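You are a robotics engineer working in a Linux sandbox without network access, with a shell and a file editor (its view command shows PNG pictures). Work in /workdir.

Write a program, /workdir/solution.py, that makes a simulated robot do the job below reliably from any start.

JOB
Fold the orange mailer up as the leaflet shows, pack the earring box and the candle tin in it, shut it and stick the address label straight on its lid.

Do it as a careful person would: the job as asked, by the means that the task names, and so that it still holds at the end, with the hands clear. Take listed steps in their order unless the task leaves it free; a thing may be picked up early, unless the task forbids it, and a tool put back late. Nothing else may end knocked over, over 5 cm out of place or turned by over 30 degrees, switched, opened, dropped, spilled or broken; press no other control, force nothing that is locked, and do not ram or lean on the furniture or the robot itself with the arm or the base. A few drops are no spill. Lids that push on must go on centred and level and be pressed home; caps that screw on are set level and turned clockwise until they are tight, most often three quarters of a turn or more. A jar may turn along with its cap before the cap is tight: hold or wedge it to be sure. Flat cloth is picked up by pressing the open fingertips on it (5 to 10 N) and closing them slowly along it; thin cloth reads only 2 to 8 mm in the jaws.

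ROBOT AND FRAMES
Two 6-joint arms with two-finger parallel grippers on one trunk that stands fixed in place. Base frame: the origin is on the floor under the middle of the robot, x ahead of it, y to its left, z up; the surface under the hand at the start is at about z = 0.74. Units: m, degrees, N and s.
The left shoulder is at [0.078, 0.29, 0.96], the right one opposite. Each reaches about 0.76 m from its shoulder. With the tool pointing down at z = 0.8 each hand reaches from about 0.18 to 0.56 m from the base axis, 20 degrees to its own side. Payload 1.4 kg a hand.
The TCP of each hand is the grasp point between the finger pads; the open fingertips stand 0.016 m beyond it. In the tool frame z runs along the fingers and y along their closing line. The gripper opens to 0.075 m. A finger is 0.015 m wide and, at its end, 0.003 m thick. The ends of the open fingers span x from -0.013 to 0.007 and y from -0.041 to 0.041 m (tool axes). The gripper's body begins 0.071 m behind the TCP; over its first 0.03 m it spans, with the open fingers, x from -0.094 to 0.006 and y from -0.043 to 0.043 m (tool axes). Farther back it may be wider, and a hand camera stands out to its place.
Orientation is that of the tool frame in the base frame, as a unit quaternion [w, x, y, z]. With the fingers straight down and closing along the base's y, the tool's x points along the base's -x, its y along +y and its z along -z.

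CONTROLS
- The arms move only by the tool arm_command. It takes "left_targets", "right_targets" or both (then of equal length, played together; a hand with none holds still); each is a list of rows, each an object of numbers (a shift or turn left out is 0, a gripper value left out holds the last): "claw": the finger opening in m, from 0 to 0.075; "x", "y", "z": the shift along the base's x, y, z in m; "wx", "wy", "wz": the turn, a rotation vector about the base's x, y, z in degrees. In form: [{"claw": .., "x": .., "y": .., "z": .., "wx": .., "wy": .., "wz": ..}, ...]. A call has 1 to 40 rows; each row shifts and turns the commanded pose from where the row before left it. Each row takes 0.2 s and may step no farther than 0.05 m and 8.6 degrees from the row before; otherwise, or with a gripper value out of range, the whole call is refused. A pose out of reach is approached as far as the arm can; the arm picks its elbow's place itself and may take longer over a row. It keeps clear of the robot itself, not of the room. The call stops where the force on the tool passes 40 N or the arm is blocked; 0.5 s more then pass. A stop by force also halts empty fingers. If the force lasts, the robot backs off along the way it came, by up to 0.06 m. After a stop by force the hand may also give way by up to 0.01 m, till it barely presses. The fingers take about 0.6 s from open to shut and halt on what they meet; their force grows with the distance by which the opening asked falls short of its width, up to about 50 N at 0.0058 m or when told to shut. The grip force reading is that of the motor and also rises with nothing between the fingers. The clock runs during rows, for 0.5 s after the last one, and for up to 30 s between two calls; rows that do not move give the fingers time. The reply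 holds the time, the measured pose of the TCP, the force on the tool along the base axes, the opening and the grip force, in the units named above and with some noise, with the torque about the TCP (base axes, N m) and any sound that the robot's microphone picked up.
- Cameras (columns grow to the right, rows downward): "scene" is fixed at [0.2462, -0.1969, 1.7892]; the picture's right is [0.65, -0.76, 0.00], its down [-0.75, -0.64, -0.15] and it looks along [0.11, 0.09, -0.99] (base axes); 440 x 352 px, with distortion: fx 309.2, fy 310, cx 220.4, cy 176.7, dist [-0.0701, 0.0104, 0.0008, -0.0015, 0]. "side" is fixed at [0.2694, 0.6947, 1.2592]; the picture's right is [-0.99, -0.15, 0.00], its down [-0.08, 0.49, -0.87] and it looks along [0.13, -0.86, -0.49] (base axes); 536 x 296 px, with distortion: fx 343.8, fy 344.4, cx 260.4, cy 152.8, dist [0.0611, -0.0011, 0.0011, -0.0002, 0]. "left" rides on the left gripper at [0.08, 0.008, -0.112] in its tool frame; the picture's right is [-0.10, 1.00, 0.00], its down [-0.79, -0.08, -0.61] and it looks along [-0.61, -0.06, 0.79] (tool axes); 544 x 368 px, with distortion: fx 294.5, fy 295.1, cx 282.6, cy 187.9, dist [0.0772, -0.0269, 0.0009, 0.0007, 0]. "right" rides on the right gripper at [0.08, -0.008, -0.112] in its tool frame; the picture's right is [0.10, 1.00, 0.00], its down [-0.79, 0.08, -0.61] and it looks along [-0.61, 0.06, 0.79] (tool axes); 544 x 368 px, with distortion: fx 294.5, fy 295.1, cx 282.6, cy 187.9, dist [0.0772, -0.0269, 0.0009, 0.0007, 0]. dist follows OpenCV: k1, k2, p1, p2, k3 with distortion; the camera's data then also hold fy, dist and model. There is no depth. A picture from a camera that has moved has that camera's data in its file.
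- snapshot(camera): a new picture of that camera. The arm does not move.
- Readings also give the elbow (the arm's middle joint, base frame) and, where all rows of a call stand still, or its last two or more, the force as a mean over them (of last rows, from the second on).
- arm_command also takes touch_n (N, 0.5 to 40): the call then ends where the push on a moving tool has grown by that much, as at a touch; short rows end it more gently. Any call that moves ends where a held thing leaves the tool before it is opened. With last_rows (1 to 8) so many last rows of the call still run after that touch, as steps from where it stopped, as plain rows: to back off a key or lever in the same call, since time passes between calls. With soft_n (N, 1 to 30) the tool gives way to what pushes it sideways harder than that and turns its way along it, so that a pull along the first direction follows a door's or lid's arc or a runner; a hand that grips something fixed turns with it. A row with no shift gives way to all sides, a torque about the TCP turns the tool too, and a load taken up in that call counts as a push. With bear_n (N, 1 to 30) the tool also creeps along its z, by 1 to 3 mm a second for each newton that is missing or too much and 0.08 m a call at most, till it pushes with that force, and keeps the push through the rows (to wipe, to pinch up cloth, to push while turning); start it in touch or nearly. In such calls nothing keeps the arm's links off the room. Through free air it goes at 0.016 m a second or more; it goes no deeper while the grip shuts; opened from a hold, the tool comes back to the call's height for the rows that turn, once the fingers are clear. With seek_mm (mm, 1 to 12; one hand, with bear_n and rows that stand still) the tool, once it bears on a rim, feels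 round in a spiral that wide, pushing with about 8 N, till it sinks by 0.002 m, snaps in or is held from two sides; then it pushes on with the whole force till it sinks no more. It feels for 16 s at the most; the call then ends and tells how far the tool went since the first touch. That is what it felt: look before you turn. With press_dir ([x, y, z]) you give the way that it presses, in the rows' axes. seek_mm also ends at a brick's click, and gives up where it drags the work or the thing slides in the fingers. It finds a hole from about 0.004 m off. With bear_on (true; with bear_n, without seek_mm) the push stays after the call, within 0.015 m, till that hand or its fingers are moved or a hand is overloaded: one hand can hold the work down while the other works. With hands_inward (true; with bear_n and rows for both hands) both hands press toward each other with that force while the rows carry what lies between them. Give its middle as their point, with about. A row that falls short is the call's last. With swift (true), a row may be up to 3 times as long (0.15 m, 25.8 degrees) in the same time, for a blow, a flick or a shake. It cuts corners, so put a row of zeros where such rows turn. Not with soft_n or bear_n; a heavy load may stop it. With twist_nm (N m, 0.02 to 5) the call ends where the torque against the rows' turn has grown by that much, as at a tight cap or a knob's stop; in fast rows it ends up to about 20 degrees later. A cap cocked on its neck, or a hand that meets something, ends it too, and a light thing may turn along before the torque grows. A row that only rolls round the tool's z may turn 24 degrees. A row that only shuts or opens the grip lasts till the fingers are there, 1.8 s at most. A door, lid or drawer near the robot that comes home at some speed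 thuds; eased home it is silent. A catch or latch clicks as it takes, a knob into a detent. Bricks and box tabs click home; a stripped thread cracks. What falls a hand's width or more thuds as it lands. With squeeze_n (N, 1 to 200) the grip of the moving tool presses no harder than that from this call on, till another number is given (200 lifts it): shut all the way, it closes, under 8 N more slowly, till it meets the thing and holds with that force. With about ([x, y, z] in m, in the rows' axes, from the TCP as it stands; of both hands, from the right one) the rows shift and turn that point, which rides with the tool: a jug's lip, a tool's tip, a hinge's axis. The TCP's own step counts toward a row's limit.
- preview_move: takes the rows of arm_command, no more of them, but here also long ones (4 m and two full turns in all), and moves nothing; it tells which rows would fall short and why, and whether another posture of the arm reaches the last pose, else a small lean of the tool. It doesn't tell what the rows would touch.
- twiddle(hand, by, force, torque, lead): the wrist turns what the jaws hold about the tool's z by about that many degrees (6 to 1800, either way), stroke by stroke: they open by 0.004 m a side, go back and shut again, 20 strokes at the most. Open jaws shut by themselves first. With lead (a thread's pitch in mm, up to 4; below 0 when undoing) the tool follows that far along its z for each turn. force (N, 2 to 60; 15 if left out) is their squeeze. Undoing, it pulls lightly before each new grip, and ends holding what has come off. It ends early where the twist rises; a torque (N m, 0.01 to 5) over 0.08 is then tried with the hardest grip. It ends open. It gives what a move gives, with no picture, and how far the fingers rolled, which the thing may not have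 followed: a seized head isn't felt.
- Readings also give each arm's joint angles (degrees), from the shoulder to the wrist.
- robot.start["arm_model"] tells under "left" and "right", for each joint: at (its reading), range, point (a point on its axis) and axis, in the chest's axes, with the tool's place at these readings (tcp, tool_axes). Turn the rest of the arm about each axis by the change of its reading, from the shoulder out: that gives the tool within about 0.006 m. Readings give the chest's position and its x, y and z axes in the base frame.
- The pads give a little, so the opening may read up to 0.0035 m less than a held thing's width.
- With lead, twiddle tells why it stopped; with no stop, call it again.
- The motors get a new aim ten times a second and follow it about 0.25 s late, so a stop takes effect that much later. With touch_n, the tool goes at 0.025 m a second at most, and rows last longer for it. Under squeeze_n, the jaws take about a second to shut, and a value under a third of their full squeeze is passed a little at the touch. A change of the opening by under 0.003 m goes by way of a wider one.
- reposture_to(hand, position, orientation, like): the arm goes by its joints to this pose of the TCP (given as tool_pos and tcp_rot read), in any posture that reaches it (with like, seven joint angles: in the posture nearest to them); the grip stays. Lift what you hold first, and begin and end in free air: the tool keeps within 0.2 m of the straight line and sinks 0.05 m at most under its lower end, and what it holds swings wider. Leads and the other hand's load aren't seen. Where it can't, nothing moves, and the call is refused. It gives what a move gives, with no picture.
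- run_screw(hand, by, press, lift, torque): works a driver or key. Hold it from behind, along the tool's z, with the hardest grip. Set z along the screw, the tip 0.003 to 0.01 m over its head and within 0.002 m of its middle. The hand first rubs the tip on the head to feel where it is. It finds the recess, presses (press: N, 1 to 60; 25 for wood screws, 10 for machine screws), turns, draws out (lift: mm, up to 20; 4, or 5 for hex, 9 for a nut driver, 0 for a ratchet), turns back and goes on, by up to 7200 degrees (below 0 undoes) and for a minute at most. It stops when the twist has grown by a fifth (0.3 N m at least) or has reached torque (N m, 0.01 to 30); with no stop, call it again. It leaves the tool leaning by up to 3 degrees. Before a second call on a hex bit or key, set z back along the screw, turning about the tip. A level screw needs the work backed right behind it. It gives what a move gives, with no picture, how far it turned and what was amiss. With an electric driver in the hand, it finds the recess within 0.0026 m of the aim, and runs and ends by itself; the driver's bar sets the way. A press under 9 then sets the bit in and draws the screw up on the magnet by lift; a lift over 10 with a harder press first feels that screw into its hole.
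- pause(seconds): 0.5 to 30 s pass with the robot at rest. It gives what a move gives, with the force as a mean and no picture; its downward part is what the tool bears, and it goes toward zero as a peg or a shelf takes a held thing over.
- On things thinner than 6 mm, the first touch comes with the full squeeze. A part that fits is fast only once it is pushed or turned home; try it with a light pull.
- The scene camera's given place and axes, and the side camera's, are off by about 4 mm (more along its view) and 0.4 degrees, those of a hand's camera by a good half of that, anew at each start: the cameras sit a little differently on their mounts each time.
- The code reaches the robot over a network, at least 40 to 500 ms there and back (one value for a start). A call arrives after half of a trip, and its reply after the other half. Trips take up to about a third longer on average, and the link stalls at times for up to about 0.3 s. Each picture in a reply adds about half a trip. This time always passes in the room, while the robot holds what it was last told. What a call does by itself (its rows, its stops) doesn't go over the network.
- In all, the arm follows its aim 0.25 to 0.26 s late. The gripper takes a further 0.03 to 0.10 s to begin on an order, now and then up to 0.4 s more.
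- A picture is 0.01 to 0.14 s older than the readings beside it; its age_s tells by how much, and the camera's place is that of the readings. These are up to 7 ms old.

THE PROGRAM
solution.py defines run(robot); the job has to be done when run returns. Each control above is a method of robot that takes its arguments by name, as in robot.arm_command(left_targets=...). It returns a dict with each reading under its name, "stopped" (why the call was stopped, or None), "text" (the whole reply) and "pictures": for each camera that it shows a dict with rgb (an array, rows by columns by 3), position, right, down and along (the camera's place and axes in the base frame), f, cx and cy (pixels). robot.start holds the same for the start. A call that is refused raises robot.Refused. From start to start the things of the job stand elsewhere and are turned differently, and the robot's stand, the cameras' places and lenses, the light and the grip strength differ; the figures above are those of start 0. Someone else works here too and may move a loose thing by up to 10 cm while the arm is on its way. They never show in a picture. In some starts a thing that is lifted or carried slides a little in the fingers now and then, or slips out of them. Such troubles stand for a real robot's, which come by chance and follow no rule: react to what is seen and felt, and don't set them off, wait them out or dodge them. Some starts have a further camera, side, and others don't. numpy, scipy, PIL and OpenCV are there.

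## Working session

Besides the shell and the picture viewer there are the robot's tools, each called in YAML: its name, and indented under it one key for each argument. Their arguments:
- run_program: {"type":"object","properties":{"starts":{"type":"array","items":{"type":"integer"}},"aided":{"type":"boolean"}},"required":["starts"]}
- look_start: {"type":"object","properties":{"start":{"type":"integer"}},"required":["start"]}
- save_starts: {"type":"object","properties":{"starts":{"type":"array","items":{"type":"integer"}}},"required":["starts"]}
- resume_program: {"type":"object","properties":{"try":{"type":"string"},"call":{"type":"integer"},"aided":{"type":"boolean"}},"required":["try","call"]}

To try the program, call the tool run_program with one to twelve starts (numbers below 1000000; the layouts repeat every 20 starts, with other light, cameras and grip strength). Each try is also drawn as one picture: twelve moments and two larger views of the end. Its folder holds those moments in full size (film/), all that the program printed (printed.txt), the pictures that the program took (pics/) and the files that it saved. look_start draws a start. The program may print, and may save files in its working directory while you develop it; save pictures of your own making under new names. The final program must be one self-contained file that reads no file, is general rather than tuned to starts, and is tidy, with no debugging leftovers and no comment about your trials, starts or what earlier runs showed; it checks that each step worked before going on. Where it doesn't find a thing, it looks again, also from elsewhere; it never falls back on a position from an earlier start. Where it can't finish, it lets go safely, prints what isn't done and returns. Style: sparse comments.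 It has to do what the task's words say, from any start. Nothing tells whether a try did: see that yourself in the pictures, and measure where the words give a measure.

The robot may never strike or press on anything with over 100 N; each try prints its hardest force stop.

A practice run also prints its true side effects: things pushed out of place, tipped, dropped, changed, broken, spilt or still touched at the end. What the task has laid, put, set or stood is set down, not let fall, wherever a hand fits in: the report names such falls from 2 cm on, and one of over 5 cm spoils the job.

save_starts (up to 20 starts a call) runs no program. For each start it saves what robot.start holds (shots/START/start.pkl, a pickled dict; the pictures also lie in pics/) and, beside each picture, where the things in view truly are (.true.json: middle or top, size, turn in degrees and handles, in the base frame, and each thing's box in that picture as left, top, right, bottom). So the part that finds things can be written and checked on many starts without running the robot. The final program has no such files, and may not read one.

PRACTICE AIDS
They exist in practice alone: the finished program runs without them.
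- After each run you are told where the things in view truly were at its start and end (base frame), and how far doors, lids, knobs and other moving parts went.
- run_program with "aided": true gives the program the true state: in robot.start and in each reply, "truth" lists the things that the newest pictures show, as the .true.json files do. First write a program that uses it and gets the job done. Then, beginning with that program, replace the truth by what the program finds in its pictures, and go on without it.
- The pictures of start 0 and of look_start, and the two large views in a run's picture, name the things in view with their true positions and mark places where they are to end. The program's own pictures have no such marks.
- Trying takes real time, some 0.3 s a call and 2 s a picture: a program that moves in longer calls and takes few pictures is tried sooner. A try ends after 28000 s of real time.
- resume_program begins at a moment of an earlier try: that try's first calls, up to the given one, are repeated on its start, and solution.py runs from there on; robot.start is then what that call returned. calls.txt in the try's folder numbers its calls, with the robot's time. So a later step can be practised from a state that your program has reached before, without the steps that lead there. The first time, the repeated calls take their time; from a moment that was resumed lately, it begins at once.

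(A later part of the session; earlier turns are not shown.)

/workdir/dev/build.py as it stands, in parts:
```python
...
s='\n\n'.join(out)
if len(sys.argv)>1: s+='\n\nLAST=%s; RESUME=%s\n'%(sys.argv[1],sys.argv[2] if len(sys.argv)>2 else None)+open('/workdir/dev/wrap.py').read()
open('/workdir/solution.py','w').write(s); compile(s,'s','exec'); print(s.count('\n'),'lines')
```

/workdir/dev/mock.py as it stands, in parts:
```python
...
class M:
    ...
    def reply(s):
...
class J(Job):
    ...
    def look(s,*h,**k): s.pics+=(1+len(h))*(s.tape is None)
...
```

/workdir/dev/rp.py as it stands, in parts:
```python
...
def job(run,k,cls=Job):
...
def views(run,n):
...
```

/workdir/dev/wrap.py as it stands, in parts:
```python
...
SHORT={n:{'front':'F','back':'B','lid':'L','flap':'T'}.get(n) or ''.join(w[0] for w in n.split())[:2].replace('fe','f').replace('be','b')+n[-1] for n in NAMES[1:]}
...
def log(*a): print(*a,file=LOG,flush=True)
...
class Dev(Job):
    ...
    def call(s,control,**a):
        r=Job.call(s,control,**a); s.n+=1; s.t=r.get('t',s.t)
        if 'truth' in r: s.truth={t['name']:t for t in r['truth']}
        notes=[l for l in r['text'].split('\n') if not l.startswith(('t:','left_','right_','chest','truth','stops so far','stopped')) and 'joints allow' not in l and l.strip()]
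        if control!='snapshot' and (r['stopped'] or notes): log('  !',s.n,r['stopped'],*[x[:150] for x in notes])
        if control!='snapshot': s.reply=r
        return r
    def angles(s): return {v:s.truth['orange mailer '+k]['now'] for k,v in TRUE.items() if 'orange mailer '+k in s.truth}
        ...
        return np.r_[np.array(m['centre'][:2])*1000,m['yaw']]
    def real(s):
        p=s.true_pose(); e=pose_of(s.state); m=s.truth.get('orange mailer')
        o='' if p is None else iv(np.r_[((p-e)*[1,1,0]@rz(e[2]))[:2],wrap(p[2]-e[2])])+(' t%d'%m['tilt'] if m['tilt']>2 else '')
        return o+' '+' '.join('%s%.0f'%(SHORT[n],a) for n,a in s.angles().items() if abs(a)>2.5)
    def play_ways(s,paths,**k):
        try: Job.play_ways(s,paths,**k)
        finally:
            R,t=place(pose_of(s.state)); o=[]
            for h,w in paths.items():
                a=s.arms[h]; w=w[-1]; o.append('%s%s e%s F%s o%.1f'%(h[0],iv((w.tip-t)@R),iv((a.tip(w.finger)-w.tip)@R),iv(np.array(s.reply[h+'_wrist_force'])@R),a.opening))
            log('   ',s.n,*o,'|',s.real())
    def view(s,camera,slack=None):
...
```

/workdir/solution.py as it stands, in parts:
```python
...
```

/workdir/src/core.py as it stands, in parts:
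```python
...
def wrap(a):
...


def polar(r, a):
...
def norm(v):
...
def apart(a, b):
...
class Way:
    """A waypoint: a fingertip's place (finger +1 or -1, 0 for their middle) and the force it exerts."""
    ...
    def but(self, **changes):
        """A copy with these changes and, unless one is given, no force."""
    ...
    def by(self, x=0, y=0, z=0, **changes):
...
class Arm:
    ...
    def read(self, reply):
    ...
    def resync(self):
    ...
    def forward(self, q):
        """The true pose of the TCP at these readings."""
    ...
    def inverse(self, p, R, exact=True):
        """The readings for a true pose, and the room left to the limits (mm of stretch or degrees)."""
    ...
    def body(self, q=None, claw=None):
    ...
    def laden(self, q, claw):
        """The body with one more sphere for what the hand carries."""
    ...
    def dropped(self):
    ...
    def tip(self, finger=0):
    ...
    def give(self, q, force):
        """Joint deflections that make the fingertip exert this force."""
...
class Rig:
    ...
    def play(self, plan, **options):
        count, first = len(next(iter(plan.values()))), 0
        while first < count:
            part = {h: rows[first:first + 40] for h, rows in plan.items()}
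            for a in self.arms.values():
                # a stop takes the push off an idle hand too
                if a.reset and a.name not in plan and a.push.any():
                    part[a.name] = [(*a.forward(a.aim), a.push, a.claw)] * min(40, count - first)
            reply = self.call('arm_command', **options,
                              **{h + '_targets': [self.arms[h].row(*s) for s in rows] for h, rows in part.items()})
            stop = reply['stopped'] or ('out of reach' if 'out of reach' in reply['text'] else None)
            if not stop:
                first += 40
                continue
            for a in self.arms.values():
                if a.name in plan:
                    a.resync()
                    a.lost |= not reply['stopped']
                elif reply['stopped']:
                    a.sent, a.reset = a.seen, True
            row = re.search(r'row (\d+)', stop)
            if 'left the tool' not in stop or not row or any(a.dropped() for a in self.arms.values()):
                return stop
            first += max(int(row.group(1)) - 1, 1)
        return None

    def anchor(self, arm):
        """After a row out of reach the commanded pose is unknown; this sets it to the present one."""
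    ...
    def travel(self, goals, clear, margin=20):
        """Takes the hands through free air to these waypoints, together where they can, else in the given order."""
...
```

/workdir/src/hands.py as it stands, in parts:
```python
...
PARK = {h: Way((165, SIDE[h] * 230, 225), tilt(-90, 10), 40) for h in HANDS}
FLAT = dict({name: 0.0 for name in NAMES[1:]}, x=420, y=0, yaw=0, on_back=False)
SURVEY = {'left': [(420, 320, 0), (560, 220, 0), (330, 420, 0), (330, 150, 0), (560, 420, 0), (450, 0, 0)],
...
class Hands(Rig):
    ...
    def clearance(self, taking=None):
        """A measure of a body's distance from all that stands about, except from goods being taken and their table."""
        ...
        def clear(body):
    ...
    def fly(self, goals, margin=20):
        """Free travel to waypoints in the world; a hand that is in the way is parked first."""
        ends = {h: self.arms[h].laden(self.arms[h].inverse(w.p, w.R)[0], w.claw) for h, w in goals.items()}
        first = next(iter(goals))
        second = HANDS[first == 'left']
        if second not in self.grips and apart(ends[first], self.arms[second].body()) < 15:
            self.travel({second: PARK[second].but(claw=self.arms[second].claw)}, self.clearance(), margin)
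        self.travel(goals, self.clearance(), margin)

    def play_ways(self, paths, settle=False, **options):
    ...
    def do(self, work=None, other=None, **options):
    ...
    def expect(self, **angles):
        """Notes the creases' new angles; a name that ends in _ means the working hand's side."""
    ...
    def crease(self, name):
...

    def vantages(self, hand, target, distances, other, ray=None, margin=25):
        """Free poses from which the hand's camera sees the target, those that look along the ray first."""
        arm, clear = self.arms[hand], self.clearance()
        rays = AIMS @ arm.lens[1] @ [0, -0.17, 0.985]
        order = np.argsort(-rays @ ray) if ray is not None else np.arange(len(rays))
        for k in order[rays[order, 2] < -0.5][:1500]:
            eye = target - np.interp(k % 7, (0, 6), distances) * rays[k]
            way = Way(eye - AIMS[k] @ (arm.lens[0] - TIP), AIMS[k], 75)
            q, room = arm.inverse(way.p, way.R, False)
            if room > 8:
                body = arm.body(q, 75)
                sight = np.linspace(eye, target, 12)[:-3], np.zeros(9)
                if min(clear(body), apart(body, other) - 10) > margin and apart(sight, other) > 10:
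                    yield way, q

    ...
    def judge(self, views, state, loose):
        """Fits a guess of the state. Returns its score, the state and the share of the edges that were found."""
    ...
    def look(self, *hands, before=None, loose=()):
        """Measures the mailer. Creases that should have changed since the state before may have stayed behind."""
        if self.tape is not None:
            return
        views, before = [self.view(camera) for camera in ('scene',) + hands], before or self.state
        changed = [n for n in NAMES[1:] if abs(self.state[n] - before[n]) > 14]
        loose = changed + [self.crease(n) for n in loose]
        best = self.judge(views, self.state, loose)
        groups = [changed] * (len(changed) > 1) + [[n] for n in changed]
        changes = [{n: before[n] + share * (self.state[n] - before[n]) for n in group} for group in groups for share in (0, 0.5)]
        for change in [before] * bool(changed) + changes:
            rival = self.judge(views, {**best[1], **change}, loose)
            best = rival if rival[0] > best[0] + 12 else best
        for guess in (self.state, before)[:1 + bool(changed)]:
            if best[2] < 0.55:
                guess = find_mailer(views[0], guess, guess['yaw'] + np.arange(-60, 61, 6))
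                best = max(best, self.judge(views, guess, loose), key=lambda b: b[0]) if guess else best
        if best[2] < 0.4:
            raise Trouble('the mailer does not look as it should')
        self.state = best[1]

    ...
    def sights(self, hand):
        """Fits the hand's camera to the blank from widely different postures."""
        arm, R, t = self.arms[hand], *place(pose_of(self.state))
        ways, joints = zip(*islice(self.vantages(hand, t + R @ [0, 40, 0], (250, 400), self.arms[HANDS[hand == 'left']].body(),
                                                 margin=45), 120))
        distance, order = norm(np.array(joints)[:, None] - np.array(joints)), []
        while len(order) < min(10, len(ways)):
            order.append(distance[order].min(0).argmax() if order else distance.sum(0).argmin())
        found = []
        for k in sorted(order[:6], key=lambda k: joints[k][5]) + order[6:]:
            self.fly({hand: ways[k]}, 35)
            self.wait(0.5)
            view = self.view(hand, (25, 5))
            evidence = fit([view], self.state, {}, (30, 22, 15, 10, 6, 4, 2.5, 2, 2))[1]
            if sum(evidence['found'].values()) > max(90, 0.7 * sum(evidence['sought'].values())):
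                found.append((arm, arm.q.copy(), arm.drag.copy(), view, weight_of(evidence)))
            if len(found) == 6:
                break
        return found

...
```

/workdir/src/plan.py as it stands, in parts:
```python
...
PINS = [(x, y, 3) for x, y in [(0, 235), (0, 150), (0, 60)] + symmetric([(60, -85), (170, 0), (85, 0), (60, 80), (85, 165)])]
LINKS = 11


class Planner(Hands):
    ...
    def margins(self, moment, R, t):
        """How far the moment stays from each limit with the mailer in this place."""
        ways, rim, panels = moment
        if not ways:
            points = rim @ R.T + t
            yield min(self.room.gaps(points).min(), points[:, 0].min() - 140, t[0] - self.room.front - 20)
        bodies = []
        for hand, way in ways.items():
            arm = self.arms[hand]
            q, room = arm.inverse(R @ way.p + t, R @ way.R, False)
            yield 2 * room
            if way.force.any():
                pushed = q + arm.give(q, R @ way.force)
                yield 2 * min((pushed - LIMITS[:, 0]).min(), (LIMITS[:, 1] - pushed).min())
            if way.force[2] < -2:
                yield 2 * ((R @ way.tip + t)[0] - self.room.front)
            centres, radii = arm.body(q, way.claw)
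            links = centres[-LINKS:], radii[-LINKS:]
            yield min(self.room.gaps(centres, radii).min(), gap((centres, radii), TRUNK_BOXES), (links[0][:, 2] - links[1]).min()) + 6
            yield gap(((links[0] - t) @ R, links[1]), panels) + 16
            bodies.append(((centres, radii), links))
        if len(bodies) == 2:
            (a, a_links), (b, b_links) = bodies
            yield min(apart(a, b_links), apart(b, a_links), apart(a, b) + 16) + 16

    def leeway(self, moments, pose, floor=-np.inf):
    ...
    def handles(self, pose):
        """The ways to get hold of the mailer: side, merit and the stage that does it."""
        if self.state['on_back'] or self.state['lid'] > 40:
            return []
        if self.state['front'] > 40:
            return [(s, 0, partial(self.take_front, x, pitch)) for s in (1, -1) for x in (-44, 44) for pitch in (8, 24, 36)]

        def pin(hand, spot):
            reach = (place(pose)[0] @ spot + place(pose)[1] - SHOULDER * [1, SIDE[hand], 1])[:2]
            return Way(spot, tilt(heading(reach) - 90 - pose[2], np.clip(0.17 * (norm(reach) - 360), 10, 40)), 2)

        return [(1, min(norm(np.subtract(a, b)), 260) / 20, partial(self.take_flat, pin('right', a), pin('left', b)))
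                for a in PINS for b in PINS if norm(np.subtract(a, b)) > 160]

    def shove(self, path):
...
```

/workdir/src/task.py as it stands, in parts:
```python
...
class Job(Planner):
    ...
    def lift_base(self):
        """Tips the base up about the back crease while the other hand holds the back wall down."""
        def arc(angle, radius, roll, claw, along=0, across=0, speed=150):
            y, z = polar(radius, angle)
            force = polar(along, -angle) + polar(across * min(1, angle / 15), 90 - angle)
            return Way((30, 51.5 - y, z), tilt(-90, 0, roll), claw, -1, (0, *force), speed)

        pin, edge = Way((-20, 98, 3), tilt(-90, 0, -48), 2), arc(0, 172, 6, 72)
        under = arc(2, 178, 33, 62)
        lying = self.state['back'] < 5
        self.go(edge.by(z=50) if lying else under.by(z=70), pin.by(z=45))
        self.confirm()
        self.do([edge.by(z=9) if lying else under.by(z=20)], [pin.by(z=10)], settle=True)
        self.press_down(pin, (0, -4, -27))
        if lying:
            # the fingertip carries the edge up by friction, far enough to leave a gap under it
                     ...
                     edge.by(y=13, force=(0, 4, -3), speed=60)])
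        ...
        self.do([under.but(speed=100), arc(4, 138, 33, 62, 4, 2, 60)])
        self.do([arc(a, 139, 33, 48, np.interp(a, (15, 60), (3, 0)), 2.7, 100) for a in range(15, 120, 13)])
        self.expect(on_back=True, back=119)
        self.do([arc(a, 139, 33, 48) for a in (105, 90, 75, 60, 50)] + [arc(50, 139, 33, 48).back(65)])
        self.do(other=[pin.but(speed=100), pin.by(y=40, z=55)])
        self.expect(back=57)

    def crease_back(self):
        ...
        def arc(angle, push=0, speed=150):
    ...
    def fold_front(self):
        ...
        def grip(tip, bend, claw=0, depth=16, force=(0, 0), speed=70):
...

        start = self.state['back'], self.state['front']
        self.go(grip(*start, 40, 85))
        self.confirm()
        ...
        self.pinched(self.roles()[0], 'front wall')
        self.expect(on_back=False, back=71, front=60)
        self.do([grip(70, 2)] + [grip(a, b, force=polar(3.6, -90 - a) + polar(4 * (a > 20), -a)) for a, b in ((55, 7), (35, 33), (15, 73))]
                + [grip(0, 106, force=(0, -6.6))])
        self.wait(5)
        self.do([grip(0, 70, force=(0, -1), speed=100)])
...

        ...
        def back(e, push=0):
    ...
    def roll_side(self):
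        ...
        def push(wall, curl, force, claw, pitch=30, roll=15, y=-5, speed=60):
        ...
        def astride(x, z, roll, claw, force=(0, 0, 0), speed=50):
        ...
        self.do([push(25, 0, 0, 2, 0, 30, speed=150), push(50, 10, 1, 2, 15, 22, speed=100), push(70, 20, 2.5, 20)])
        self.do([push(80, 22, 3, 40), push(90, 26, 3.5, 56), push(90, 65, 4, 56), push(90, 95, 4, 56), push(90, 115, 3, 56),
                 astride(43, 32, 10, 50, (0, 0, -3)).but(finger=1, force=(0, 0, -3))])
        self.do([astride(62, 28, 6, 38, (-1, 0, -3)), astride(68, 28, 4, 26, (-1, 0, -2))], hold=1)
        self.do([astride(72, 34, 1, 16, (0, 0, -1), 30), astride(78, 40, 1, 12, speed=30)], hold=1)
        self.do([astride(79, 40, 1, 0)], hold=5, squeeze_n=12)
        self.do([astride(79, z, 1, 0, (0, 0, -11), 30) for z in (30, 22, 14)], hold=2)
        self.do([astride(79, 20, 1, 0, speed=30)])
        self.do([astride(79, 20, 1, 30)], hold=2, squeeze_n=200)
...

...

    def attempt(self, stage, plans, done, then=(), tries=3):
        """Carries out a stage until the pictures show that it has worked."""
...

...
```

```bash
cd /workdir; python - <<'E'
import re
def sub(f,a,b,n=1):
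    s=open(f).read(); assert s.count(a)>=1,(f,a); open(f,'w').write(s.replace(a,b) if n==0 else s.replace(a,b,n))
sub('src/core.py','''        count, first = len(next(iter(plan.values()))), 0
''','''        count, first, shortfalls = len(next(iter(plan.values()))), 0, 0
''')
sub('src/core.py','''            stop = reply['stopped'] or ('out of reach' if 'out of reach' in reply['text'] else None)
            if not stop:
                first += 40
                continue
            for a in self.arms.values():
                if a.name in plan:
                    a.resync()
                    a.lost |= not reply['stopped']
                elif reply['stopped']:
                    a.sent, a.reset = a.seen, True
            row = re.search(r'row (\\d+)', stop)
            if 'left the tool' not in stop or not row or any(a.dropped() for a in self.arms.values()):
                return stop
            first += max(int(row.group(1)) - 1, 1)
        return None
''','''            stop, short = reply['stopped'], re.search(r'out of reach.*?row (\\d+).*?short by ([\\d.]+) m and ([\\d.]+)', reply['text'])
            if not stop and 'out of reach' not in reply['text']:
                first += 40
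                continue
            for a in self.arms.values():
                if a.name in plan:
                    a.resync()
                    a.lost |= not stop
                elif stop:
                    a.sent, a.reset = a.seen, True
            if stop:
                row = re.search(r'row (\\d+)', stop)
                if 'left the tool' not in stop or not row or any(a.dropped() for a in self.arms.values()):
                    return stop
                first += max(int(row[1]) - 1, 1)
                continue
            # a row that falls only a little short is passed over
            shortfalls += 1
            if not short or float(short[2]) > 0.03 or float(short[3]) > 10 or shortfalls > 6:
                return 'out of reach'
            first += int(short[1])
            for name in plan:
                self.anchor(self.arms[name])
        return None
''')
sub('src/plan.py','''            if way.force.any():
                pushed = q + arm.give(q, R @ way.force)
''','''            pushed = q + arm.give(q, R @ way.force) if way.force.any() else q
            if pushed is not q:
''')
sub('src/plan.py','''            bodies.append(((centres, radii), links))
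        if len(bodies) == 2:
            (a, a_links), (b, b_links) = bodies
            yield min(apart(a, b_links), apart(b, a_links), apart(a, b) + 16) + 16
''','''            bodies.append((centres, radii) if pushed is q or len(ways) < 2 else arm.body(pushed, way.claw))
        if len(bodies) == 2:
            yield apart(*[(centres, radii - SLIM) for centres, radii in bodies]) + 8
''')
sub('src/plan.py','''LINKS = 11
''','''LINKS = 11
SLIM = np.r_[np.tile([0, 4, 8, 8, 8, 8, 8, 14, 14, 14, 14], 2), [9] * 12, [3] * 8, 16, 4, 4, 2, [-3] * 8]
''')
sub('src/plan.py','''        if self.state['on_back'] or self.state['lid'] > 40:
            return []
        if self.state['front'] > 40:
''','''        if self.state['lid'] > 40:
            return []
        if not self.state['on_back']:
''')
sub('src/plan.py','''        return [(1, min(norm(np.subtract(a, b)), 260) / 20, partial(self.take_flat, pin('right', a), pin('left', b)))
                for a in PINS for b in PINS if norm(np.subtract(a, b)) > 160]
''','''        pins = [spot for spot in PINS if self.state['back'] < 12 or spot[1] > 140]
        return [(1, min(norm(np.subtract(a, b)), 260) / 20, partial(self.take_flat, pin('right', a), pin('left', b)))
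                for a in pins for b in pins if norm(np.subtract(a, b)) > (160 if len(pins) > 5 else 100)]
''')
sub('src/hands.py','''yaw=0, on_back=False)''','''yaw=0, on_back=True)''')
sub('src/hands.py','''        ends = {h: self.arms[h].laden(''','''        clear = self.clearance()
        for hand in goals:
            arm = self.arms[hand]
            out = Way(arm.tip(), arm.forward(arm.q)[1], arm.claw, speed=120).back(40)
            q, room = arm.inverse(out.p, out.R)
            if room > 3 and not arm.lost and clear(arm.body()) < min(8, clear(arm.body(q)) - 8):
                self.play_ways({hand: [out]})
        ends = {h: self.arms[h].laden(''')
sub('src/hands.py','''self.travel({second: PARK[second].but(claw=self.arms[second].claw)}, self.clearance(), margin)
        self.travel(goals, self.clearance(), margin)''','''self.travel({second: PARK[second].but(claw=self.arms[second].claw)}, clear, margin)
        self.travel(goals, clear, margin)''')
sub('src/hands.py','''other, ray=None, margin=25):''','''other, ray=None, margin=45):''')
sub('src/hands.py','''body(),
                                                 margin=45), 120))''','''body()), 120))''')
sub('src/hands.py','''                if min(clear(body), apart(body, other) - 10) > margin and''','''                if min(clear(body), apart(body, other) + 10) > margin and''')
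sub('src/hands.py','''        loose = changed + [self.crease(n) for n in loose]
        best = self.judge(views, self.state, loose)
        groups = [changed] * (len(changed) > 1) + [[n] for n in changed]
        changes = [{n: before[n] + share * (self.state[n] - before[n]) for n in group} for group in groups for share in (0, 0.5)]
        for change in [before] * bool(changed) + changes:
            rival = self.judge(views, {**best[1], **change}, loose)
            best = rival if rival[0] > best[0] + 12 else best
''','''        standing = self.state['back'] > 30 and self.state['lid'] < 40
        loose = changed + [self.crease(n) for n in loose] + ['back'] * standing
        best = self.judge(views, self.state, loose)
        groups = [changed] * (len(changed) > 1) + [[n] for n in changed]
        changes = [{'back': self.state['back'] + sway} for sway in (-12, 12) if standing] + [before] * bool(changed)
        changes += [{n: before[n] + share * (self.state[n] - before[n]) for n in group} for group in groups for share in (0, 0.5, 1)]
        for change in changes:
            if any(abs(best[1][n] - change[n]) > 6 for n in change if n in PANELS):
                rival = self.judge(views, {**best[1], **change}, loose)
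                best = rival if rival[0] > best[0] + 12 else best
''')
sub('src/task.py','''        self.do([arc(a, 139, 33, 48, np.interp(a, (15, 60), (3, 0)), 2.7, 100) for a in range(15, 120, 13)])
        self.expect(on_back=True, back=119)
        self.do([arc(a, 139, 33, 48) for a in (105, 90, 75, 60, 50)] + [arc(50, 139, 33, 48).back(65)])
        self.do(other=[pin.but(speed=100), pin.by(y=40, z=55)])
        self.expect(back=57)
''','''        self.do([arc(a, 139, 33, 48, np.interp(a, (15, 60), (3, 0)), 2.7, 100) for a in range(15, 110, 13)],
                [pin.but(force=(0, -2, -18))])
        self.expect(back=106)
        self.do([arc(a, 139, 33, 48) for a in (90, 75, 60, 44)] + [arc(44, 139, 33, 48).back(65)])
        self.do(other=[pin.but(speed=100), pin.by(y=40, z=55)])
        self.expect(back=50)
''')
sub('src/task.py','''        start = self.state['back'], self.state['front']
''','''        start = self.state['back'] * self.state['on_back'], self.state['front']
''')
sub('src/task.py','''        self.expect(on_back=False, back=71, front=60)
        self.do([grip(70, 2)] + [grip(a, b, force=polar(3.6, -90 - a) + polar(4 * (a > 20), -a)) for a, b in ((55, 7), (35, 33), (15, 73))]
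                + [grip(0, 106, force=(0, -6.6))])
''','''        self.expect(on_back=False, back=66, front=60)
        self.do([grip(a, b, force=polar(3.6 * (a < 60), -90 - a) + polar(4 * (20 < a < 60), -a))
                 for a, b in ((70, 2), (55, 7), (35, 33), (15, 73)) if a < start[0]] + [grip(0, 106, force=(0, -6.6))])
''')
E
cat > dev/sub.py <<'E'
def sub(f,a,b,n=1):
    f='/workdir/src/'+f if '/' not in f else f
    s=open(f).read(); assert s.count(a)>=1,(f,a); open(f,'w').write(s.replace(a,b) if n==0 else s.replace(a,b,n))
E
cat > dev/lk.py <<'E'
"""re-run look() on saved looks: python dev/lk.py RUN.. ; prints those that are off"""
from rp import *
import os,time
def relook(run,n,j):
    V,guess,k,state,A,p,s=views(run,n); it=iter(V); j.view=lambda *a:next(it); j.state=guess; j.s=s
    try: j.look(*['left']*(len(V)-1),**k)
    except Trouble as t: return str(t),A,p,V
    return j.state,A,p,V
if __name__=='__main__':
  for run in sys.argv[1:]:
    j=job(run,max(int(f[-6:-4]) for f in glob.glob(f'/workdir/runs/{run}/job*.pkl'))); t0=time.process_time(); c=0
    for f in sorted(glob.glob(f'/workdir/runs/{run}/look*.pkl')):
        n=int(f[-7:-4]); st,A,p,V=relook(run,n,j); c+=1
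        if isinstance(st,str): print(run,n,st); continue
        bad={k:(round(st[k]),round(a)) for k,a in A.items() if abs(st[k]-a)>7}
        if bad: print(run,n,len(V),bad)
    print(run,c,'looks cpu %.0f'%(time.process_time()-t0))
E
export OMP_NUM_THREADS=1; python dev/lk.py 056_start18 056_start3 056_start17 & python dev/mock.py 17 3 18 1 7 12; wait
```

```text
17 front 258 pps30 30 30 s30 30 s30 18 30 23 17 p17 p16 30 26 s30 30  | t 713 calls 299 pics 103 cpu 12 bad 0
3 front 168 ps30 30 30 s30 29 s30 20 30 21 21 p21 p21 29 25 s30 30  | t 688 calls 286 pics 102 cpu 11 bad 0
18 front 321 ps30 30 30 s30 30 30 20 30 21 21 p21 p21 29 25 30 30  | t 675 calls 274 pics 94 cpu 8 bad 0
1 front 324 pss30 30 30 s23 s30 s20 17 s30 21 21 p21 p21 s23 s30 s20 20  | t 765 calls 329 pics 122 cpu 15 bad 0
7 front 219 pps30 30 30 s30 30 15 20 30 21 21 p21 p21 29 25 s30 30  | t 700 calls 290 pics 99 cpu 12 bad 0
12 front 216 psp30 30 30 s30 30 30 20 30 21 21 p21 p21 29 25 s20 20  | t 703 calls 294 pics 99 cpu 12 bad 0Traceback (most recent call last):
  File "/workdir/dev/lk.py", line 13, in <module>
    n=int(f[-7:-4]); st,A,p,V=relook(run,n,j); c+=1
                              ~~~~~~^^^^^^^^^
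  File "/workdir/dev/lk.py", line 6, in relook
    try: j.look(*['left']*(len(V)-1),**k)
         ~~~~~~^^^^^^^^^^^^^^^^^^^^^^^^^^
  File "/workdir/src/hands.py", line 187, in look
    loose = changed + [self.crease(n) for n in loose] + ['back'] * standing
                                                        ~~~~~~~~~^~~~~~~~~~
TypeError: can't multiply sequence by non-int of type 'numpy.bool'
```

```bash
cd /workdir; python - <<'E'
import sys; sys.path.insert(0,'dev')
from sub import sub
sub('hands.py',"standing = self.state['back'] > 30 and self.state['lid'] < 40","standing = bool(self.state['back'] > 30 and self.state['lid'] < 40)")
E
export OMP_NUM_THREADS=1; python dev/lk.py 056_start18 056_start3 056_start17; python dev/build.py 16 "('056',6)"
```

```text
056_start18 125 1 {'front': (28, 60)}
056_start18 140 1 {'back': (82, 129), 'flap': (0, -10)}
056_start18 150 1 {'back': (79, 135), 'flap': (0, -17)}
056_start18 15 looks cpu 9
056_start3 16 looks cpu 9
056_start17 9 looks cpu 4
2076 lines
```

resume_program:
  try: "056_start3"
  call: 191
  aided: true

```text
start 3: the program ran to its end; ended at 529 s after 115 calls; force stops 0; side effects: none; picture: runs/058_start3/film.png
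truly, at the start (base frame, m): orange mailer middle [0.395, -0.127, 0.741], turned 54.0 degrees; earring box middle [0.526, 0.298, 0.748], turned 3.0 degrees; orange mailer inside top [0.392, -0.125, 0.743], turned 54.0 degrees; candle tin middle [0.352, 0.142, 0.748], turned -50.0 degrees; address label middle [0.501, -0.37, 0.815], turned -57.0 degrees; orange mailer left outer wall middle [0.328, -0.218, 0.741], turned to -0.0 degrees (shut 90.0, open 0.0); orange mailer left wall top middle [0.309, -0.244, 0.741], turned to -0.0 degrees (shut 90.0, open 0.0); orange mailer left back ear middle [0.271, -0.163, 0.741], turned to 0.0 degrees (shut 90.0, open 0.0); orange mailer left front ear middle [0.398, -0.257, 0.741], turned to -0.0 degrees (shut 90.0, open 0.0); orange mailer left inner wall middle [0.291, -0.269, 0.741], turned to 0.0 degrees (shut 90.0, open 0.0); orange mailer back wall middle [0.33, -0.08, 0.741], turned to -0.0 degrees (shut 90.0, open 0.0); orange mailer front wall middle [0.46, -0.175, 0.741], turned to 0.0 degrees (shut 90.0, open 0.0); orange mailer right lid wing middle [0.321, 0.042, 0.741], turned to 0.0 degrees (shut 90.0, open 0.0); orange mailer tuck flap middle [0.206, 0.012, 0.741], turned to -0.0 degrees (shut 90.0, open 0.0); orange mailer left lid wing middle [0.211, -0.108, 0.741], turned to -0.0 degrees (shut 90.0, open 0.0); orange mailer lid middle [0.267, -0.033, 0.741], turned to -0.0 degrees (shut 90.0, open 0.0)
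truly, at the end (base frame, m): orange mailer middle [0.426, 0.006, 0.741], turned -93.0 degrees; earring box middle [0.526, 0.298, 0.748], turned 3.0 degrees; orange mailer inside top [0.43, 0.006, 0.743], turned -93.0 degrees; candle tin middle [0.338, 0.434, 0.748], turned 5.0 degrees; address label middle [0.501, -0.37, 0.815], turned -57.0 degrees; orange mailer left front ear middle [0.384, 0.087, 0.777], turned to 92.4 degrees (shut 90.0, open 0.0); orange mailer front wall middle [0.36, 0.01, 0.766], turned to 60.2 degrees (shut 90.0, open 0.0); orange mailer left lid wing middle [0.501, 0.095, 0.848], turned to 0.4 degrees (shut 90.0, open 0.0); orange mailer left back ear middle [0.464, 0.085, 0.773], turned to 86.9 degrees (shut 90.0, open 0.0); orange mailer lid middle [0.496, 0.002, 0.848], turned to 0.2 degrees (shut 90.0, open 0.0); orange mailer left outer wall middle [0.432, 0.118, 0.742], turned to 0.3 degrees (shut 90.0, open 0.0); orange mailer tuck flap middle [0.509, 0.001, 0.922], turned to -0.0 degrees (shut 90.0, open 0.0); orange mailer right lid wing middle [0.491, -0.091, 0.848], turned to 1.5 degrees (shut 90.0, open 0.0); orange mailer right inner wall middle [0.418, -0.127, 0.79], turned to 58.1 degrees (shut 90.0, open 0.0); orange mailer left wall top middle [0.434, 0.151, 0.742], turned to -0.2 degrees (shut 90.0, open 0.0); orange mailer back wall middle [0.482, 0.003, 0.77], turned to 79.7 degrees (shut 90.0, open 0.0)
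truly, parts that move: orange mailer left outer wall turns from 90 (shut) to 0 (open) degrees: -0 at the start, -7.3 to 0.6 on the way, 0.3 at the end; orange mailer left wall top turns from 90 (shut) to 0 (open) degrees: -0 at the start, -0.5 to 1.4 on the way, -0.2 at the end; orange mailer left back ear turns from 90 (shut) to 0 (open) degrees: 0 at the start, -4.5 to 152.9 on the way, 86.9 at the end; orange mailer left front ear turns from 90 (shut) to 0 (open) degrees: -0 at the start, -0 to 162.2 on the way, 92.4 at the end; orange mailer left inner wall turns from 90 (shut) to 0 (open) degrees: 0 at the start, -0.7 to 0 on the way, -0.3 at the end; orange mailer back wall turns from 90 (shut) to 0 (open) degrees: -0 at the start, -0 to 138.9 on the way, 79.7 at the end; orange mailer front wall turns from 90 (shut) to 0 (open) degrees: 0 at the start, 0 to 105.2 on the way, 60.2 at the end; orange mailer right lid wing turns from 90 (shut) to 0 (open) degrees: 0 at the start, -0.1 to 4.5 on the way, 1.5 at the end
the mailer has not taken the fold
gave up at the right side wall
```

```bash
cd /workdir; cut -c1-240 runs/058_start3/log.txt | awk '/LOOK/ && ++k>3 {exit} {print}' ; grep -E "LOOK|TROUBLE|!" runs/058_start3/log.txt | tail -n +4 | cut -c1-220
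```

```text
== 6 the right side wall call 191 t 340 cpu 1
  SHOVE 191 (421 18 -90) (400 20 -90)
  LOOK 194 (422 17 -90)  F60 B67 f+93 b+87 f-93 b-88 | true (-0 -6 1) F60 B67 f+93 b+87 f-93 b-87 | cpu 0.2
    195 l(-44 -69 19) e(-0 1 -0) F(1 -0 2) o45.5 | (1 -5 1) F60 B67 f+93 b+87 f-93 b-87
    196 l(-44 -52 19) e(2 1 2) F(-2 -4 2) o1.9 | (5 -5 -0) F90 B68 f+93 b+87 f-93 b-87
    197 l(-47 -72 19) e(2 7 2) F(0 1 -0) o1.9 | (3 -19 -0) F89 B68 f+93 b+87 f-93 b-87
    198 l(-44 -57 19) e(-1 1 -1) F(1 1 -2) o38.2 | (4 4 0) F60 B69 f+93 b+87 f-93 b-87
    199 l(-54 -60 90) e(-0 1 0) F(-0 -1 -1) o38.2 | (4 4 0) F60 B69 f+93 b+87 f-93 b-87
  LOOK 204 l r (408 17 -91)  F61 B68 f+93 b+88 f-93 b-88 | true (1 -4 1) F60 f+93 b+87 f-93 b-87 | cpu 0.6
  AT 204 (408 17 -91) s 1 leeway 27
  LOOK 206 (409 16 -91)  F61 B69 f+93 b+88 f-93 b-88 | true (1 -5 1) F60 B69 f+93 f-93 b-87 | cpu 0.2
    209 l(-44 -69 19) e(1 1 0) F(-0 1 0) o45.9 | (1 -4 1) F60 B69 f+93 b+87 f-93 b-87
    210 l(-44 -52 19) e(2 1 2) F(0 -2 1) o2.0 | (4 -5 -0) F90 B70 f+93 b+87 f-93 b-87
    211 l(-44 -52 19) e(1 2 1) F(-1 -3 14) o2.0 | (4 -5 -0) F90 B70 f+93 b+87 f-93 b-87
  LOOK 213 r (408 14 -91)  F90 B70 f+93 b+87 f-93 b-89 | true (1 -5 0) F90 B70 f+93 b+87 f-93 b-87 | cpu 0.4
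  LOOK 224 r (410 19 -91)  F90 B82 o+33 t+3 f+93 b+87 f-94 b-89 | true (1 -6 1) F90 B81 f+93 o+34 f-93 b-87 | cpu 0.4
  ! 228 stopped in row 5 (right hand): the held thing left the tool; the commanded pose is now the measured one
  LOOK 242 l r (416 18 -91)  F60 B80 o+52 t+46 i+59 f+90 b+87 f-94 b-87 | true (2 -6 -0) F60 t+41 i+64 f-93 b-87 | cpu 3.4
  LOOK 244 (416 16 -91)  F60 B80 o+50 t+46 i+59 f+91 b+87 f-94 b-87 | true (0 -6 -0) F60 B80 t+41 i+64 f-93 b-87 | cpu 0.2
  LOOK 251 r (417 11 -91)  F90 B79 o+52 t+44 i+57 f+90 b+87 f-94 b-87 | true (0 -6 0) F90 B78 f+89 i+64 f-93 b-87 | cpu 0.3
  LOOK 257 r (417 12 -91)  F90 B82 o+51 t+45 i+61 f+90 b+87 f-94 b-87 | true (1 -6 0) F90 B82 f+89 o+51 t+41 i+64 f-93 b-87 | cpu 0.3
  LOOK 274 l r (424 12 -92)  F60 B74 o+15 t+38 i+65 f+90 b+85 f-95 b-87 | true (2 -6 -0) F60 B73 f+90 i+61 f-92 b-87 | cpu 2.9
  LOOK 276 (423 11 -92)  F60 B74 o+17 t+39 i+65 f+90 b+86 f-95 b-87 | true (1 -5 -0) F60 B73 f+90 i+61 f-92 b-87 | cpu 0.2
  LOOK 283 r (426 7 -93)  F89 B73 o+15 t+38 i+64 f+90 b+85 f-95 b-88 | true (1 -6 1) F89 B73 f+90 b+88 f-92 b-87 | cpu 0.4
  LOOK 289 r (426 8 -93)  F89 B82 o+16 t+41 i+60 f+90 b+85 f-95 b-88 | true (2 -6 1) F90 B82 f+90 o+17 t+39 i+61 f-92 b-87 | cpu 0.4
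  LOOK 306 l r (432 8 -93)  F60 B80 o+14 t+38 i+58 f+90 b+86 f-95 b-87 | true (2 -6 0) F60 B80 i+58 f-92 b-87 | cpu 2.5
  TROUBLE 306 the mailer has not taken the fold
```

```bash
cd /workdir; awk '/LOOK 213/,/LOOK 242/' runs/058_start3/log.txt | cut -c1-200 | sed 's/f-9. b-8.//'; ls runs/058_start3/film; grep -n "claw 26\|roll_over\|def " dev/old/stages.py | head -30; sed -n '/def roll_over/,/^def [a-z]/p' dev/old/stages.py
```

```text
  LOOK 213 r (408 14 -91)  F90 B70 f+93 b+87  | true (1 -5 0) F90 B70 f+93 b+87 f-93 b-87 | cpu 0.4
    215 r(216 -30 5) e(1 -1 -0) F(-0 0 2) o2.3 l(-46 -53 46) e(2 3 2) F(0 -0 -1) o2.0 | (1 -5 0) t15 F75 B70 f+93 
    216 r(204 -30 4) e(-5 -4 0) F(3 -0 1) o2.2 | (-0 -6 0) t15 F76 B70 f+93 
    217 r(199 -30 19) e(-6 -2 2) F(3 0 -1) o1.8 l(-46 -53 19) e(-3 1 1) F(-3 -1 16) o2.0 | (-4 -4 0) F90 B70 f+93 o+10 t+7 i+6 
    218 r(107 -5 105) e(-7 -3 1) F(1 1 0) o2.4 | (-4 -4 1) F90 f+93 b+87 o+74 t+7 i+6 
    219 r(215 -5 52) e(0 -2 -1) F(-0 -4 1) o2.4 | (-4 -4 1) F90 B70 f+93 o+34 
    220 r(108 56 102) e(-1 -1 -1) F(-1 6 -0) o2.4 | (-4 -4 1) F90 B92 b+87 o+34 w+4 
    222 r(215 -5 52) e(-1 -0 -1) F(0 3 -1) o2.4 | (-4 -4 1) F90 B81 f+93 o+34 
  LOOK 224 r (410 19 -91)  F90 B82 o+33 t+3 f+93 b+87  | true (1 -6 1) F90 B81 f+93 o+34 f-93 b-87 | cpu 0.4
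    225 r(107 -5 105) e(-8 1 3) F(0 3 -2) o20.2 | (1 -6 1) F90 f+93 b+87 o+79 t+5 i+4 
    226 r(43 -5 32) e(-3 -3 -2) F(1 0 2) o50.4 | (1 -6 1) F90 B82 f+93 b+90 o+90 t+77 i+57 
    227 r(68 -5 28) e(3 -1 -5) F(4 0 1) o24.1 | (1 -6 1) F90 B82 f+93 b+90 o+90 t+78 i+82 
  ! 228 stopped in row 5 (right hand): the held thing left the tool; the commanded pose is now the measured one
    229 r(78 -5 40) e(1 -4 -8) F(-2 2 -3) o12.0 | (1 -6 1) F90 B81 f+90 b+89 o+90 t+69 i+107 
    230 r(79 -5 40) e(1 -4 -8) F(-2 2 -1) o8.8 | (1 -6 1) F90 B81 f+90 b+90 o+90 t+68 i+112 
    231 r(79 -5 14) e(1 -2 -0) F(0 -1 14) o8.9 | (2 -6 1) F90 B82 f+90 b+90 o+90 t+72 i+108 
    232 r(79 -5 20) e(1 -1 -5) F(-1 1 -4) o8.8 | (2 -6 1) F90 B82 f+90 b+90 o+90 t+72 i+108 
    233 r(79 -5 20) e(-1 -0 -3) F(-1 0 -2) o30.1 | (2 -6 1) F90 B82 f+89 b+89 o+89 t+64 i+101 
    234 r(80 -35 92) e(0 -1 -2) F(0 0 -2) o30.0 | (2 -6 1) F90 f+89 b+88 o+51 t+41 i+64 
    235 l(-42 -59 19) e(1 -1 -1) F(0 1 -1) o37.9 | (3 0 -0) F60 f+89 b+88 o+51 t+41 i+64 
    236 l(-71 -62 85) e(-0 -1 -1) F(1 0 -2) o37.9 | (3 0 -0) F60 f+89 b+88 o+51 t+41 i+64 
  LOOK 242 l r (416 18 -91)  F60 B80 o+52 t+46 i+59 f+90 b+87  | true (2 -6 -0) F60 t+41 i+64 f-93 b-87 | cpu 3.4
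00_0s.png
01_44s.png
02_72s.png
03_109s.png
04_138s.png
05_228s.png
06_284s.png
07_359s.png
08_412s.png
09_475s.png
10_499s.png
11_529s.png
3:def config(x,pitch,z=17):
6:def pinch_front(L,s,**k):
12:def slide(L,s,cx,cy,yaw):
17:def press(L,s,F=14): both(L,s,other=[(HOLD,H,0,0,(0,0,-F),60)])
18:def ears(L,s):
19:    def back(e,F):
23:    def front(e,F):
34:def lid_up(L,s):
39:def roll(L,s,y=-5):
44:    def chord(f,Ln,Fa,Ft,R=U,v=50):
48:    def push(a,b,F,claw,r=40,R=B,y=y):
60:def chord(f,Ln,Fa,Ft,R=U,v=50,dz=-12):
63:def push(a,b,F,claw,r=40,R=B,y=-5,v=60):
65:def lift_flap(L,s):
73:def lid_up2(L,s):
78:def roll_over(L,s,y=-5):
93:def let_go(L,s):
96:def seat(L,s):
102:def pack(L,name,x,az):
111:def pinch_lid(L,s):
117:def flap(L,s,hold):
118:    def w(e,F):
127:def let_lid(L,s,hold):
129:def wing(L,s,hold=None):
131:    def w(e,F):
140:def close(L,s):
142:    def v(th,b,w,F,rho,speed=60):
156:def crank(L,s,pt,normal,Rf,F0,chunks,hold=None,react=None,start=None):
167:def flap2(L,s,hold):
def roll_over(L,s,y=-5):
    both(L,s,work=[push(25,0,0,2,R=tilt(0,0,30),v=150),push(50,10,1,2,R=tilt(0,15,22),v=100),push(70,20,2.5,20)],tag='70')
    both(L,s,work=[push(80,22,3,40),push(90,26,3.5,56)],tag='90')
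    both(L,s,work=[push(90,65,4,56)],tag='90,65')
    both(L,s,work=[push(90,95,4,56)],tag='90,95')
    both(L,s,work=[push(90,115,3,56,42)],tag='90,115')
    both(L,s,work=[((43,y,30),tilt(0,30,10),50,1,(0,0,-3),50)],tag='down')
    both(L,s,work=[((62,y,26),tilt(0,30,6),38,0,(-1,0,-3),50),((68,y,26),tilt(0,30,4),26,0,(-1,0,-2),50)],hold=1,tag='sq26')
    G=tilt(0,30,1)
    both(L,s,work=[((72,y,32),G,16,0,(0,0,-1),30),((78,y,38),G,12,0,N,30)],hold=1,tag='sq12')
    both(L,s,work=[((79,y,38),G,0,0,N,50)],hold=5,tag='sq',squeeze_n=16)
    for z in (28,20,12): both(L,s,work=[((79,y,z),G,0,0,(0,0,-12),30)],tag='slide')
    both(L,s,work=[((79,y,18),G,0,0,N,30)],squeeze_n=200)
    both(L,s,work=[((79,y,18),G,30)],hold=2,tag='open')
    both(L,s,work=[((80,y-30,90),N,N,N,N,120)],tag='up')
def let_go(L,s):
```

```bash
cd /workdir; cat dev/build.py; python - <<'E'
import sys; sys.path.insert(0,'dev')
from sub import sub
sub('task.py','''        self.do([push(80, 22, 3, 40), push(90, 26, 3.5, 56), push(90, 65, 4, 56), push(90, 95, 4, 56), push(90, 115, 3, 56),
                 astride(43, 32, 10, 50, (0, 0, -3)).but(finger=1, force=(0, 0, -3))])
        self.do([astride(62, 28, 6, 38, (-1, 0, -3)), astride(68, 28, 4, 26, (-1, 0, -2))], hold=1)
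        self.do([astride(72, 34, 1, 16, (0, 0, -1), 30), astride(78, 40, 1, 12, speed=30)], hold=1)
        self.do([astride(79, 40, 1, 0)], hold=5, squeeze_n=12)
        self.do([astride(79, z, 1, 0, (0, 0, -11), 30) for z in (30, 22, 14)], hold=2)
''','''        self.do([push(80, 22, 3, 40), push(90, 26, 3.5, 56), push(90, 65, 4, 56), push(90, 95, 4, 56)])
        for x, z, roll, claw, force in ((50, 63, 20, 44, 6), (60, 62, 22, 32, 10), (62, 52, 14, 24, 16), (64, 42, 8, 21, 18), (66, 34, 4, 19, 14)):
            self.do([astride(x, z, roll, claw).but(finger=1, force=(0, 0, -force))], hold=2)
        self.do([astride(78, 32, 1, 12, (0, 0, -6), speed=30)], hold=1)
        self.do([astride(79, 32, 1, 0, (0, 0, -6))], hold=5, squeeze_n=12)
        for z in (24, 14):
            self.do([astride(79, z, 1, 0, (0, 0, -11), 30)], hold=2)
''')
sub('task.py','''def attempt(self, stage, plans, done, then=(), tries=3):''','''def attempt(self, stage, plans, done, then=(), tries=1):''')
sub('dev/wrap.py',"' '.join('%s%.0f'%(SHORT[n],a) for n,a in s.angles().items() if abs(a)>2.5)","' '.join('%s%.0f'%(SHORT[n],a) for n,a in s.angles().items() if abs(a-s.shown.get(n,0))>2.5 or full and abs(a)>2.5)")
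sub('dev/wrap.py',"def real(s):","shown={}\n    def real(s,full=True):")
sub('dev/wrap.py',"log('   ',s.n,*o,'|',s.real())","log('   ',s.n,*o,'|',s.real(False)); s.shown={**s.shown,**{n:a for n,a in s.angles().items() if abs(a-s.shown.get(n,0))>2.5}}")
sub('dev/wrap.py',"if 'truth' in r: s.truth={t['name']:t for t in r['truth']}","if 'truth' in r: s.truth={t['name']:t for t in r['truth']}")
E
python dev/build.py 8 "('056',6)"
```

```text
"""build.py            -> plain solution.py
build.py LAST [RESUME] -> with the logging wrapper; RESUME e.g. "('056',3)" or "{17:('056',3)}" """
import re,sys
out=[]
for n in ('core','card','vision','hands','plan','task'):
    s=open(f'/workdir/src/{n}.py').read()
    s=re.sub(r'^from (core|card|vision|hands|plan) import \*\n+','',s,flags=re.M)
    out.append(s.rstrip('\n')+'\n')
s='\n\n'.join(out)
if len(sys.argv)>1: s+='\n\nLAST=%s; RESUME=%s\n'%(sys.argv[1],sys.argv[2] if len(sys.argv)>2 else None)+open('/workdir/dev/wrap.py').read()
open('/workdir/solution.py','w').write(s); compile(s,'s','exec'); print(s.count('\n'),'lines')
2078 lines
```

resume_program:
  try: "056_start3"
  call: 191
  aided: true

```text
start 3: the program ran to its end; ended at 428 s after 57 calls; force stops 0; side effects: none; picture: runs/059_start3/film.png
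truly, at the start (base frame, m): orange mailer middle [0.395, -0.127, 0.741], turned 54.0 degrees; earring box middle [0.526, 0.298, 0.748], turned 3.0 degrees; orange mailer inside top [0.392, -0.125, 0.743], turned 54.0 degrees; candle tin middle [0.352, 0.142, 0.748], turned -50.0 degrees; address label middle [0.501, -0.37, 0.815], turned -57.0 degrees; orange mailer left outer wall middle [0.328, -0.218, 0.741], turned to -0.0 degrees (shut 90.0, open 0.0); orange mailer left wall top middle [0.309, -0.244, 0.741], turned to -0.0 degrees (shut 90.0, open 0.0); orange mailer left back ear middle [0.271, -0.163, 0.741], turned to 0.0 degrees (shut 90.0, open 0.0); orange mailer left front ear middle [0.398, -0.257, 0.741], turned to -0.0 degrees (shut 90.0, open 0.0); orange mailer left inner wall middle [0.291, -0.269, 0.741], turned to 0.0 degrees (shut 90.0, open 0.0); orange mailer back wall middle [0.33, -0.08, 0.741], turned to -0.0 degrees (shut 90.0, open 0.0); orange mailer front wall middle [0.46, -0.175, 0.741], turned to 0.0 degrees (shut 90.0, open 0.0); orange mailer right lid wing middle [0.321, 0.042, 0.741], turned to 0.0 degrees (shut 90.0, open 0.0); orange mailer tuck flap middle [0.206, 0.012, 0.741], turned to -0.0 degrees (shut 90.0, open 0.0); orange mailer left lid wing middle [0.211, -0.108, 0.741], turned to -0.0 degrees (shut 90.0, open 0.0); orange mailer lid middle [0.267, -0.033, 0.741], turned to -0.0 degrees (shut 90.0, open 0.0)
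truly, at the end (base frame, m): orange mailer middle [0.408, 0.016, 0.741], turned -91.0 degrees; earring box middle [0.526, 0.298, 0.748], turned 3.0 degrees; orange mailer inside top [0.412, 0.016, 0.743], turned -91.0 degrees; candle tin middle [0.338, 0.434, 0.748], turned 5.0 degrees; address label middle [0.501, -0.37, 0.815], turned -57.0 degrees; orange mailer left front ear middle [0.363, 0.095, 0.777], turned to 93.3 degrees (shut 90.0, open 0.0); orange mailer left lid wing middle [0.479, 0.108, 0.848], turned to 0.4 degrees (shut 90.0, open 0.0); orange mailer front wall middle [0.342, 0.017, 0.766], turned to 60.2 degrees (shut 90.0, open 0.0); orange mailer left back ear middle [0.443, 0.096, 0.773], turned to 87.1 degrees (shut 90.0, open 0.0); orange mailer lid middle [0.478, 0.015, 0.848], turned to 0.1 degrees (shut 90.0, open 0.0); orange mailer left outer wall middle [0.409, 0.128, 0.742], turned to 0.5 degrees (shut 90.0, open 0.0); orange mailer right inner wall middle [0.406, -0.075, 0.801], turned to 64.3 degrees (shut 90.0, open 0.0); orange mailer tuck flap middle [0.492, 0.015, 0.922], turned to -0.0 degrees (shut 90.0, open 0.0); orange mailer right wall top middle [0.406, -0.103, 0.79], turned to 49.9 degrees (shut 90.0, open 0.0); orange mailer left wall top middle [0.409, 0.161, 0.742], turned to -0.2 degrees (shut 90.0, open 0.0); orange mailer right lid wing middle [0.477, -0.078, 0.848], turned to 1.4 degrees (shut 90.0, open 0.0)
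truly, parts that move: orange mailer left outer wall turns from 90 (shut) to 0 (open) degrees: -0 at the start, -0 to 0.7 on the way, 0.5 at the end; orange mailer left wall top turns from 90 (shut) to 0 (open) degrees: -0 at the start, -0.3 to -0 on the way, -0.2 at the end; orange mailer left back ear turns from 90 (shut) to 0 (open) degrees: 0 at the start, 0 to 87.2 on the way, 87.1 at the end; orange mailer left front ear turns from 90 (shut) to 0 (open) degrees: -0 at the start, -0 to 93.4 on the way, 93.3 at the end; orange mailer left inner wall turns from 90 (shut) to 0 (open) degrees: 0 at the start, -0.4 to 0 on the way, -0.3 at the end; orange mailer back wall turns from 90 (shut) to 0 (open) degrees: -0 at the start, -0 to 92.2 on the way, 79.7 at the end; orange mailer front wall turns from 90 (shut) to 0 (open) degrees: 0 at the start, 0 to 90.8 on the way, 60.2 at the end; orange mailer right lid wing turns from 90 (shut) to 0 (open) degrees: 0 at the start, 0 to 4.4 on the way, 1.4 at the end
the mailer has not taken the fold
gave up at the right side wall
```

```bash
cd /workdir; awk '/LOOK 224/,0' runs/059_start3/log.txt | cut -c1-200
```

```text
  LOOK 224 r (407 18 -90)  F91 B82 o+33 t+3 f+93 b+87 f-94 b-89 | true (1 -6 0) F91 B81 f+93 o+34 f-93 b-87 | cpu 0.5
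    225 r(107 -5 105) e(-8 1 3) F(-0 2 -0) o20.4 | (2 -6 0) o+79 t+5 i+4 w+2
    226 r(38 -5 66) e(1 -2 -4) F(1 1 3) o56.1 | (2 -6 0) b+90 o+90 t+74 i+20
    227 r(50 -5 63) e(-4 -2 -3) F(-3 3 2) o44.5 | (2 -6 0) t+77
    228 r(60 -5 62) e(-2 -8 -9) F(-3 1 3) o32.5 | (2 -6 0) t+86 i+30
    229 r(62 -5 52) e(6 -22 -27) F(-1 0 4) o24.2 | (2 -6 0) f+89 i+76
  ! 230 stopped in row 4 (right hand): the held thing left the tool; the commanded pose is now the measured one
    231 r(64 -5 42) e(2 -20 -22) F(-4 3 4) o20.7 | (2 -5 0) 
    232 r(66 -5 34) e(-0 -19 -15) F(1 -1 12) o20.2 | (2 -5 0) 
  ! 233 stopped in row 3 (right hand): the held thing left the tool; the commanded pose is now the measured one
    234 r(78 -5 32) e(2 -15 -15) F(-0 -1 1) o12.2 | (2 -5 0) t+70 i+107
    235 r(79 -5 32) e(2 -15 -15) F(-3 1 1) o8.6 | (2 -5 0) i+110
    236 r(79 -5 24) e(2 -15 -8) F(-2 -0 14) o8.6 | (2 -5 0) 
    237 r(79 -5 14) e(2 -15 1) F(0 -4 18) o8.6 | (2 -5 0) 
    238 r(79 -5 20) e(2 -13 -3) F(-1 -1 -0) o8.6 | (2 -5 0) 
    239 r(79 -5 20) e(-1 -9 -2) F(-0 -0 -1) o29.8 | (2 -5 0) i+95
    240 r(80 -35 92) e(3 -2 -2) F(-1 1 -1) o29.5 | (2 -5 0) b+86 o+52 t+50 i+64
    241 l(-43 -56 19) e(0 -3 -2) F(0 2 -1) o37.9 | (2 1 -1) F60
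    242 l(-72 -59 85) e(-1 -2 -1) F(1 1 -2) o37.9 | (2 1 -1) 
  LOOK 248 l r (413 17 -91)  F60 B80 o+52 t+51 i+67 f+91 b+88 f-96 b-87 | true (1 -5 -0) F60 t+50 i+64 f-93 b-87 | cpu 3.9
  TROUBLE 248 the mailer has not taken the fold
GAVE UP the right side wall
```

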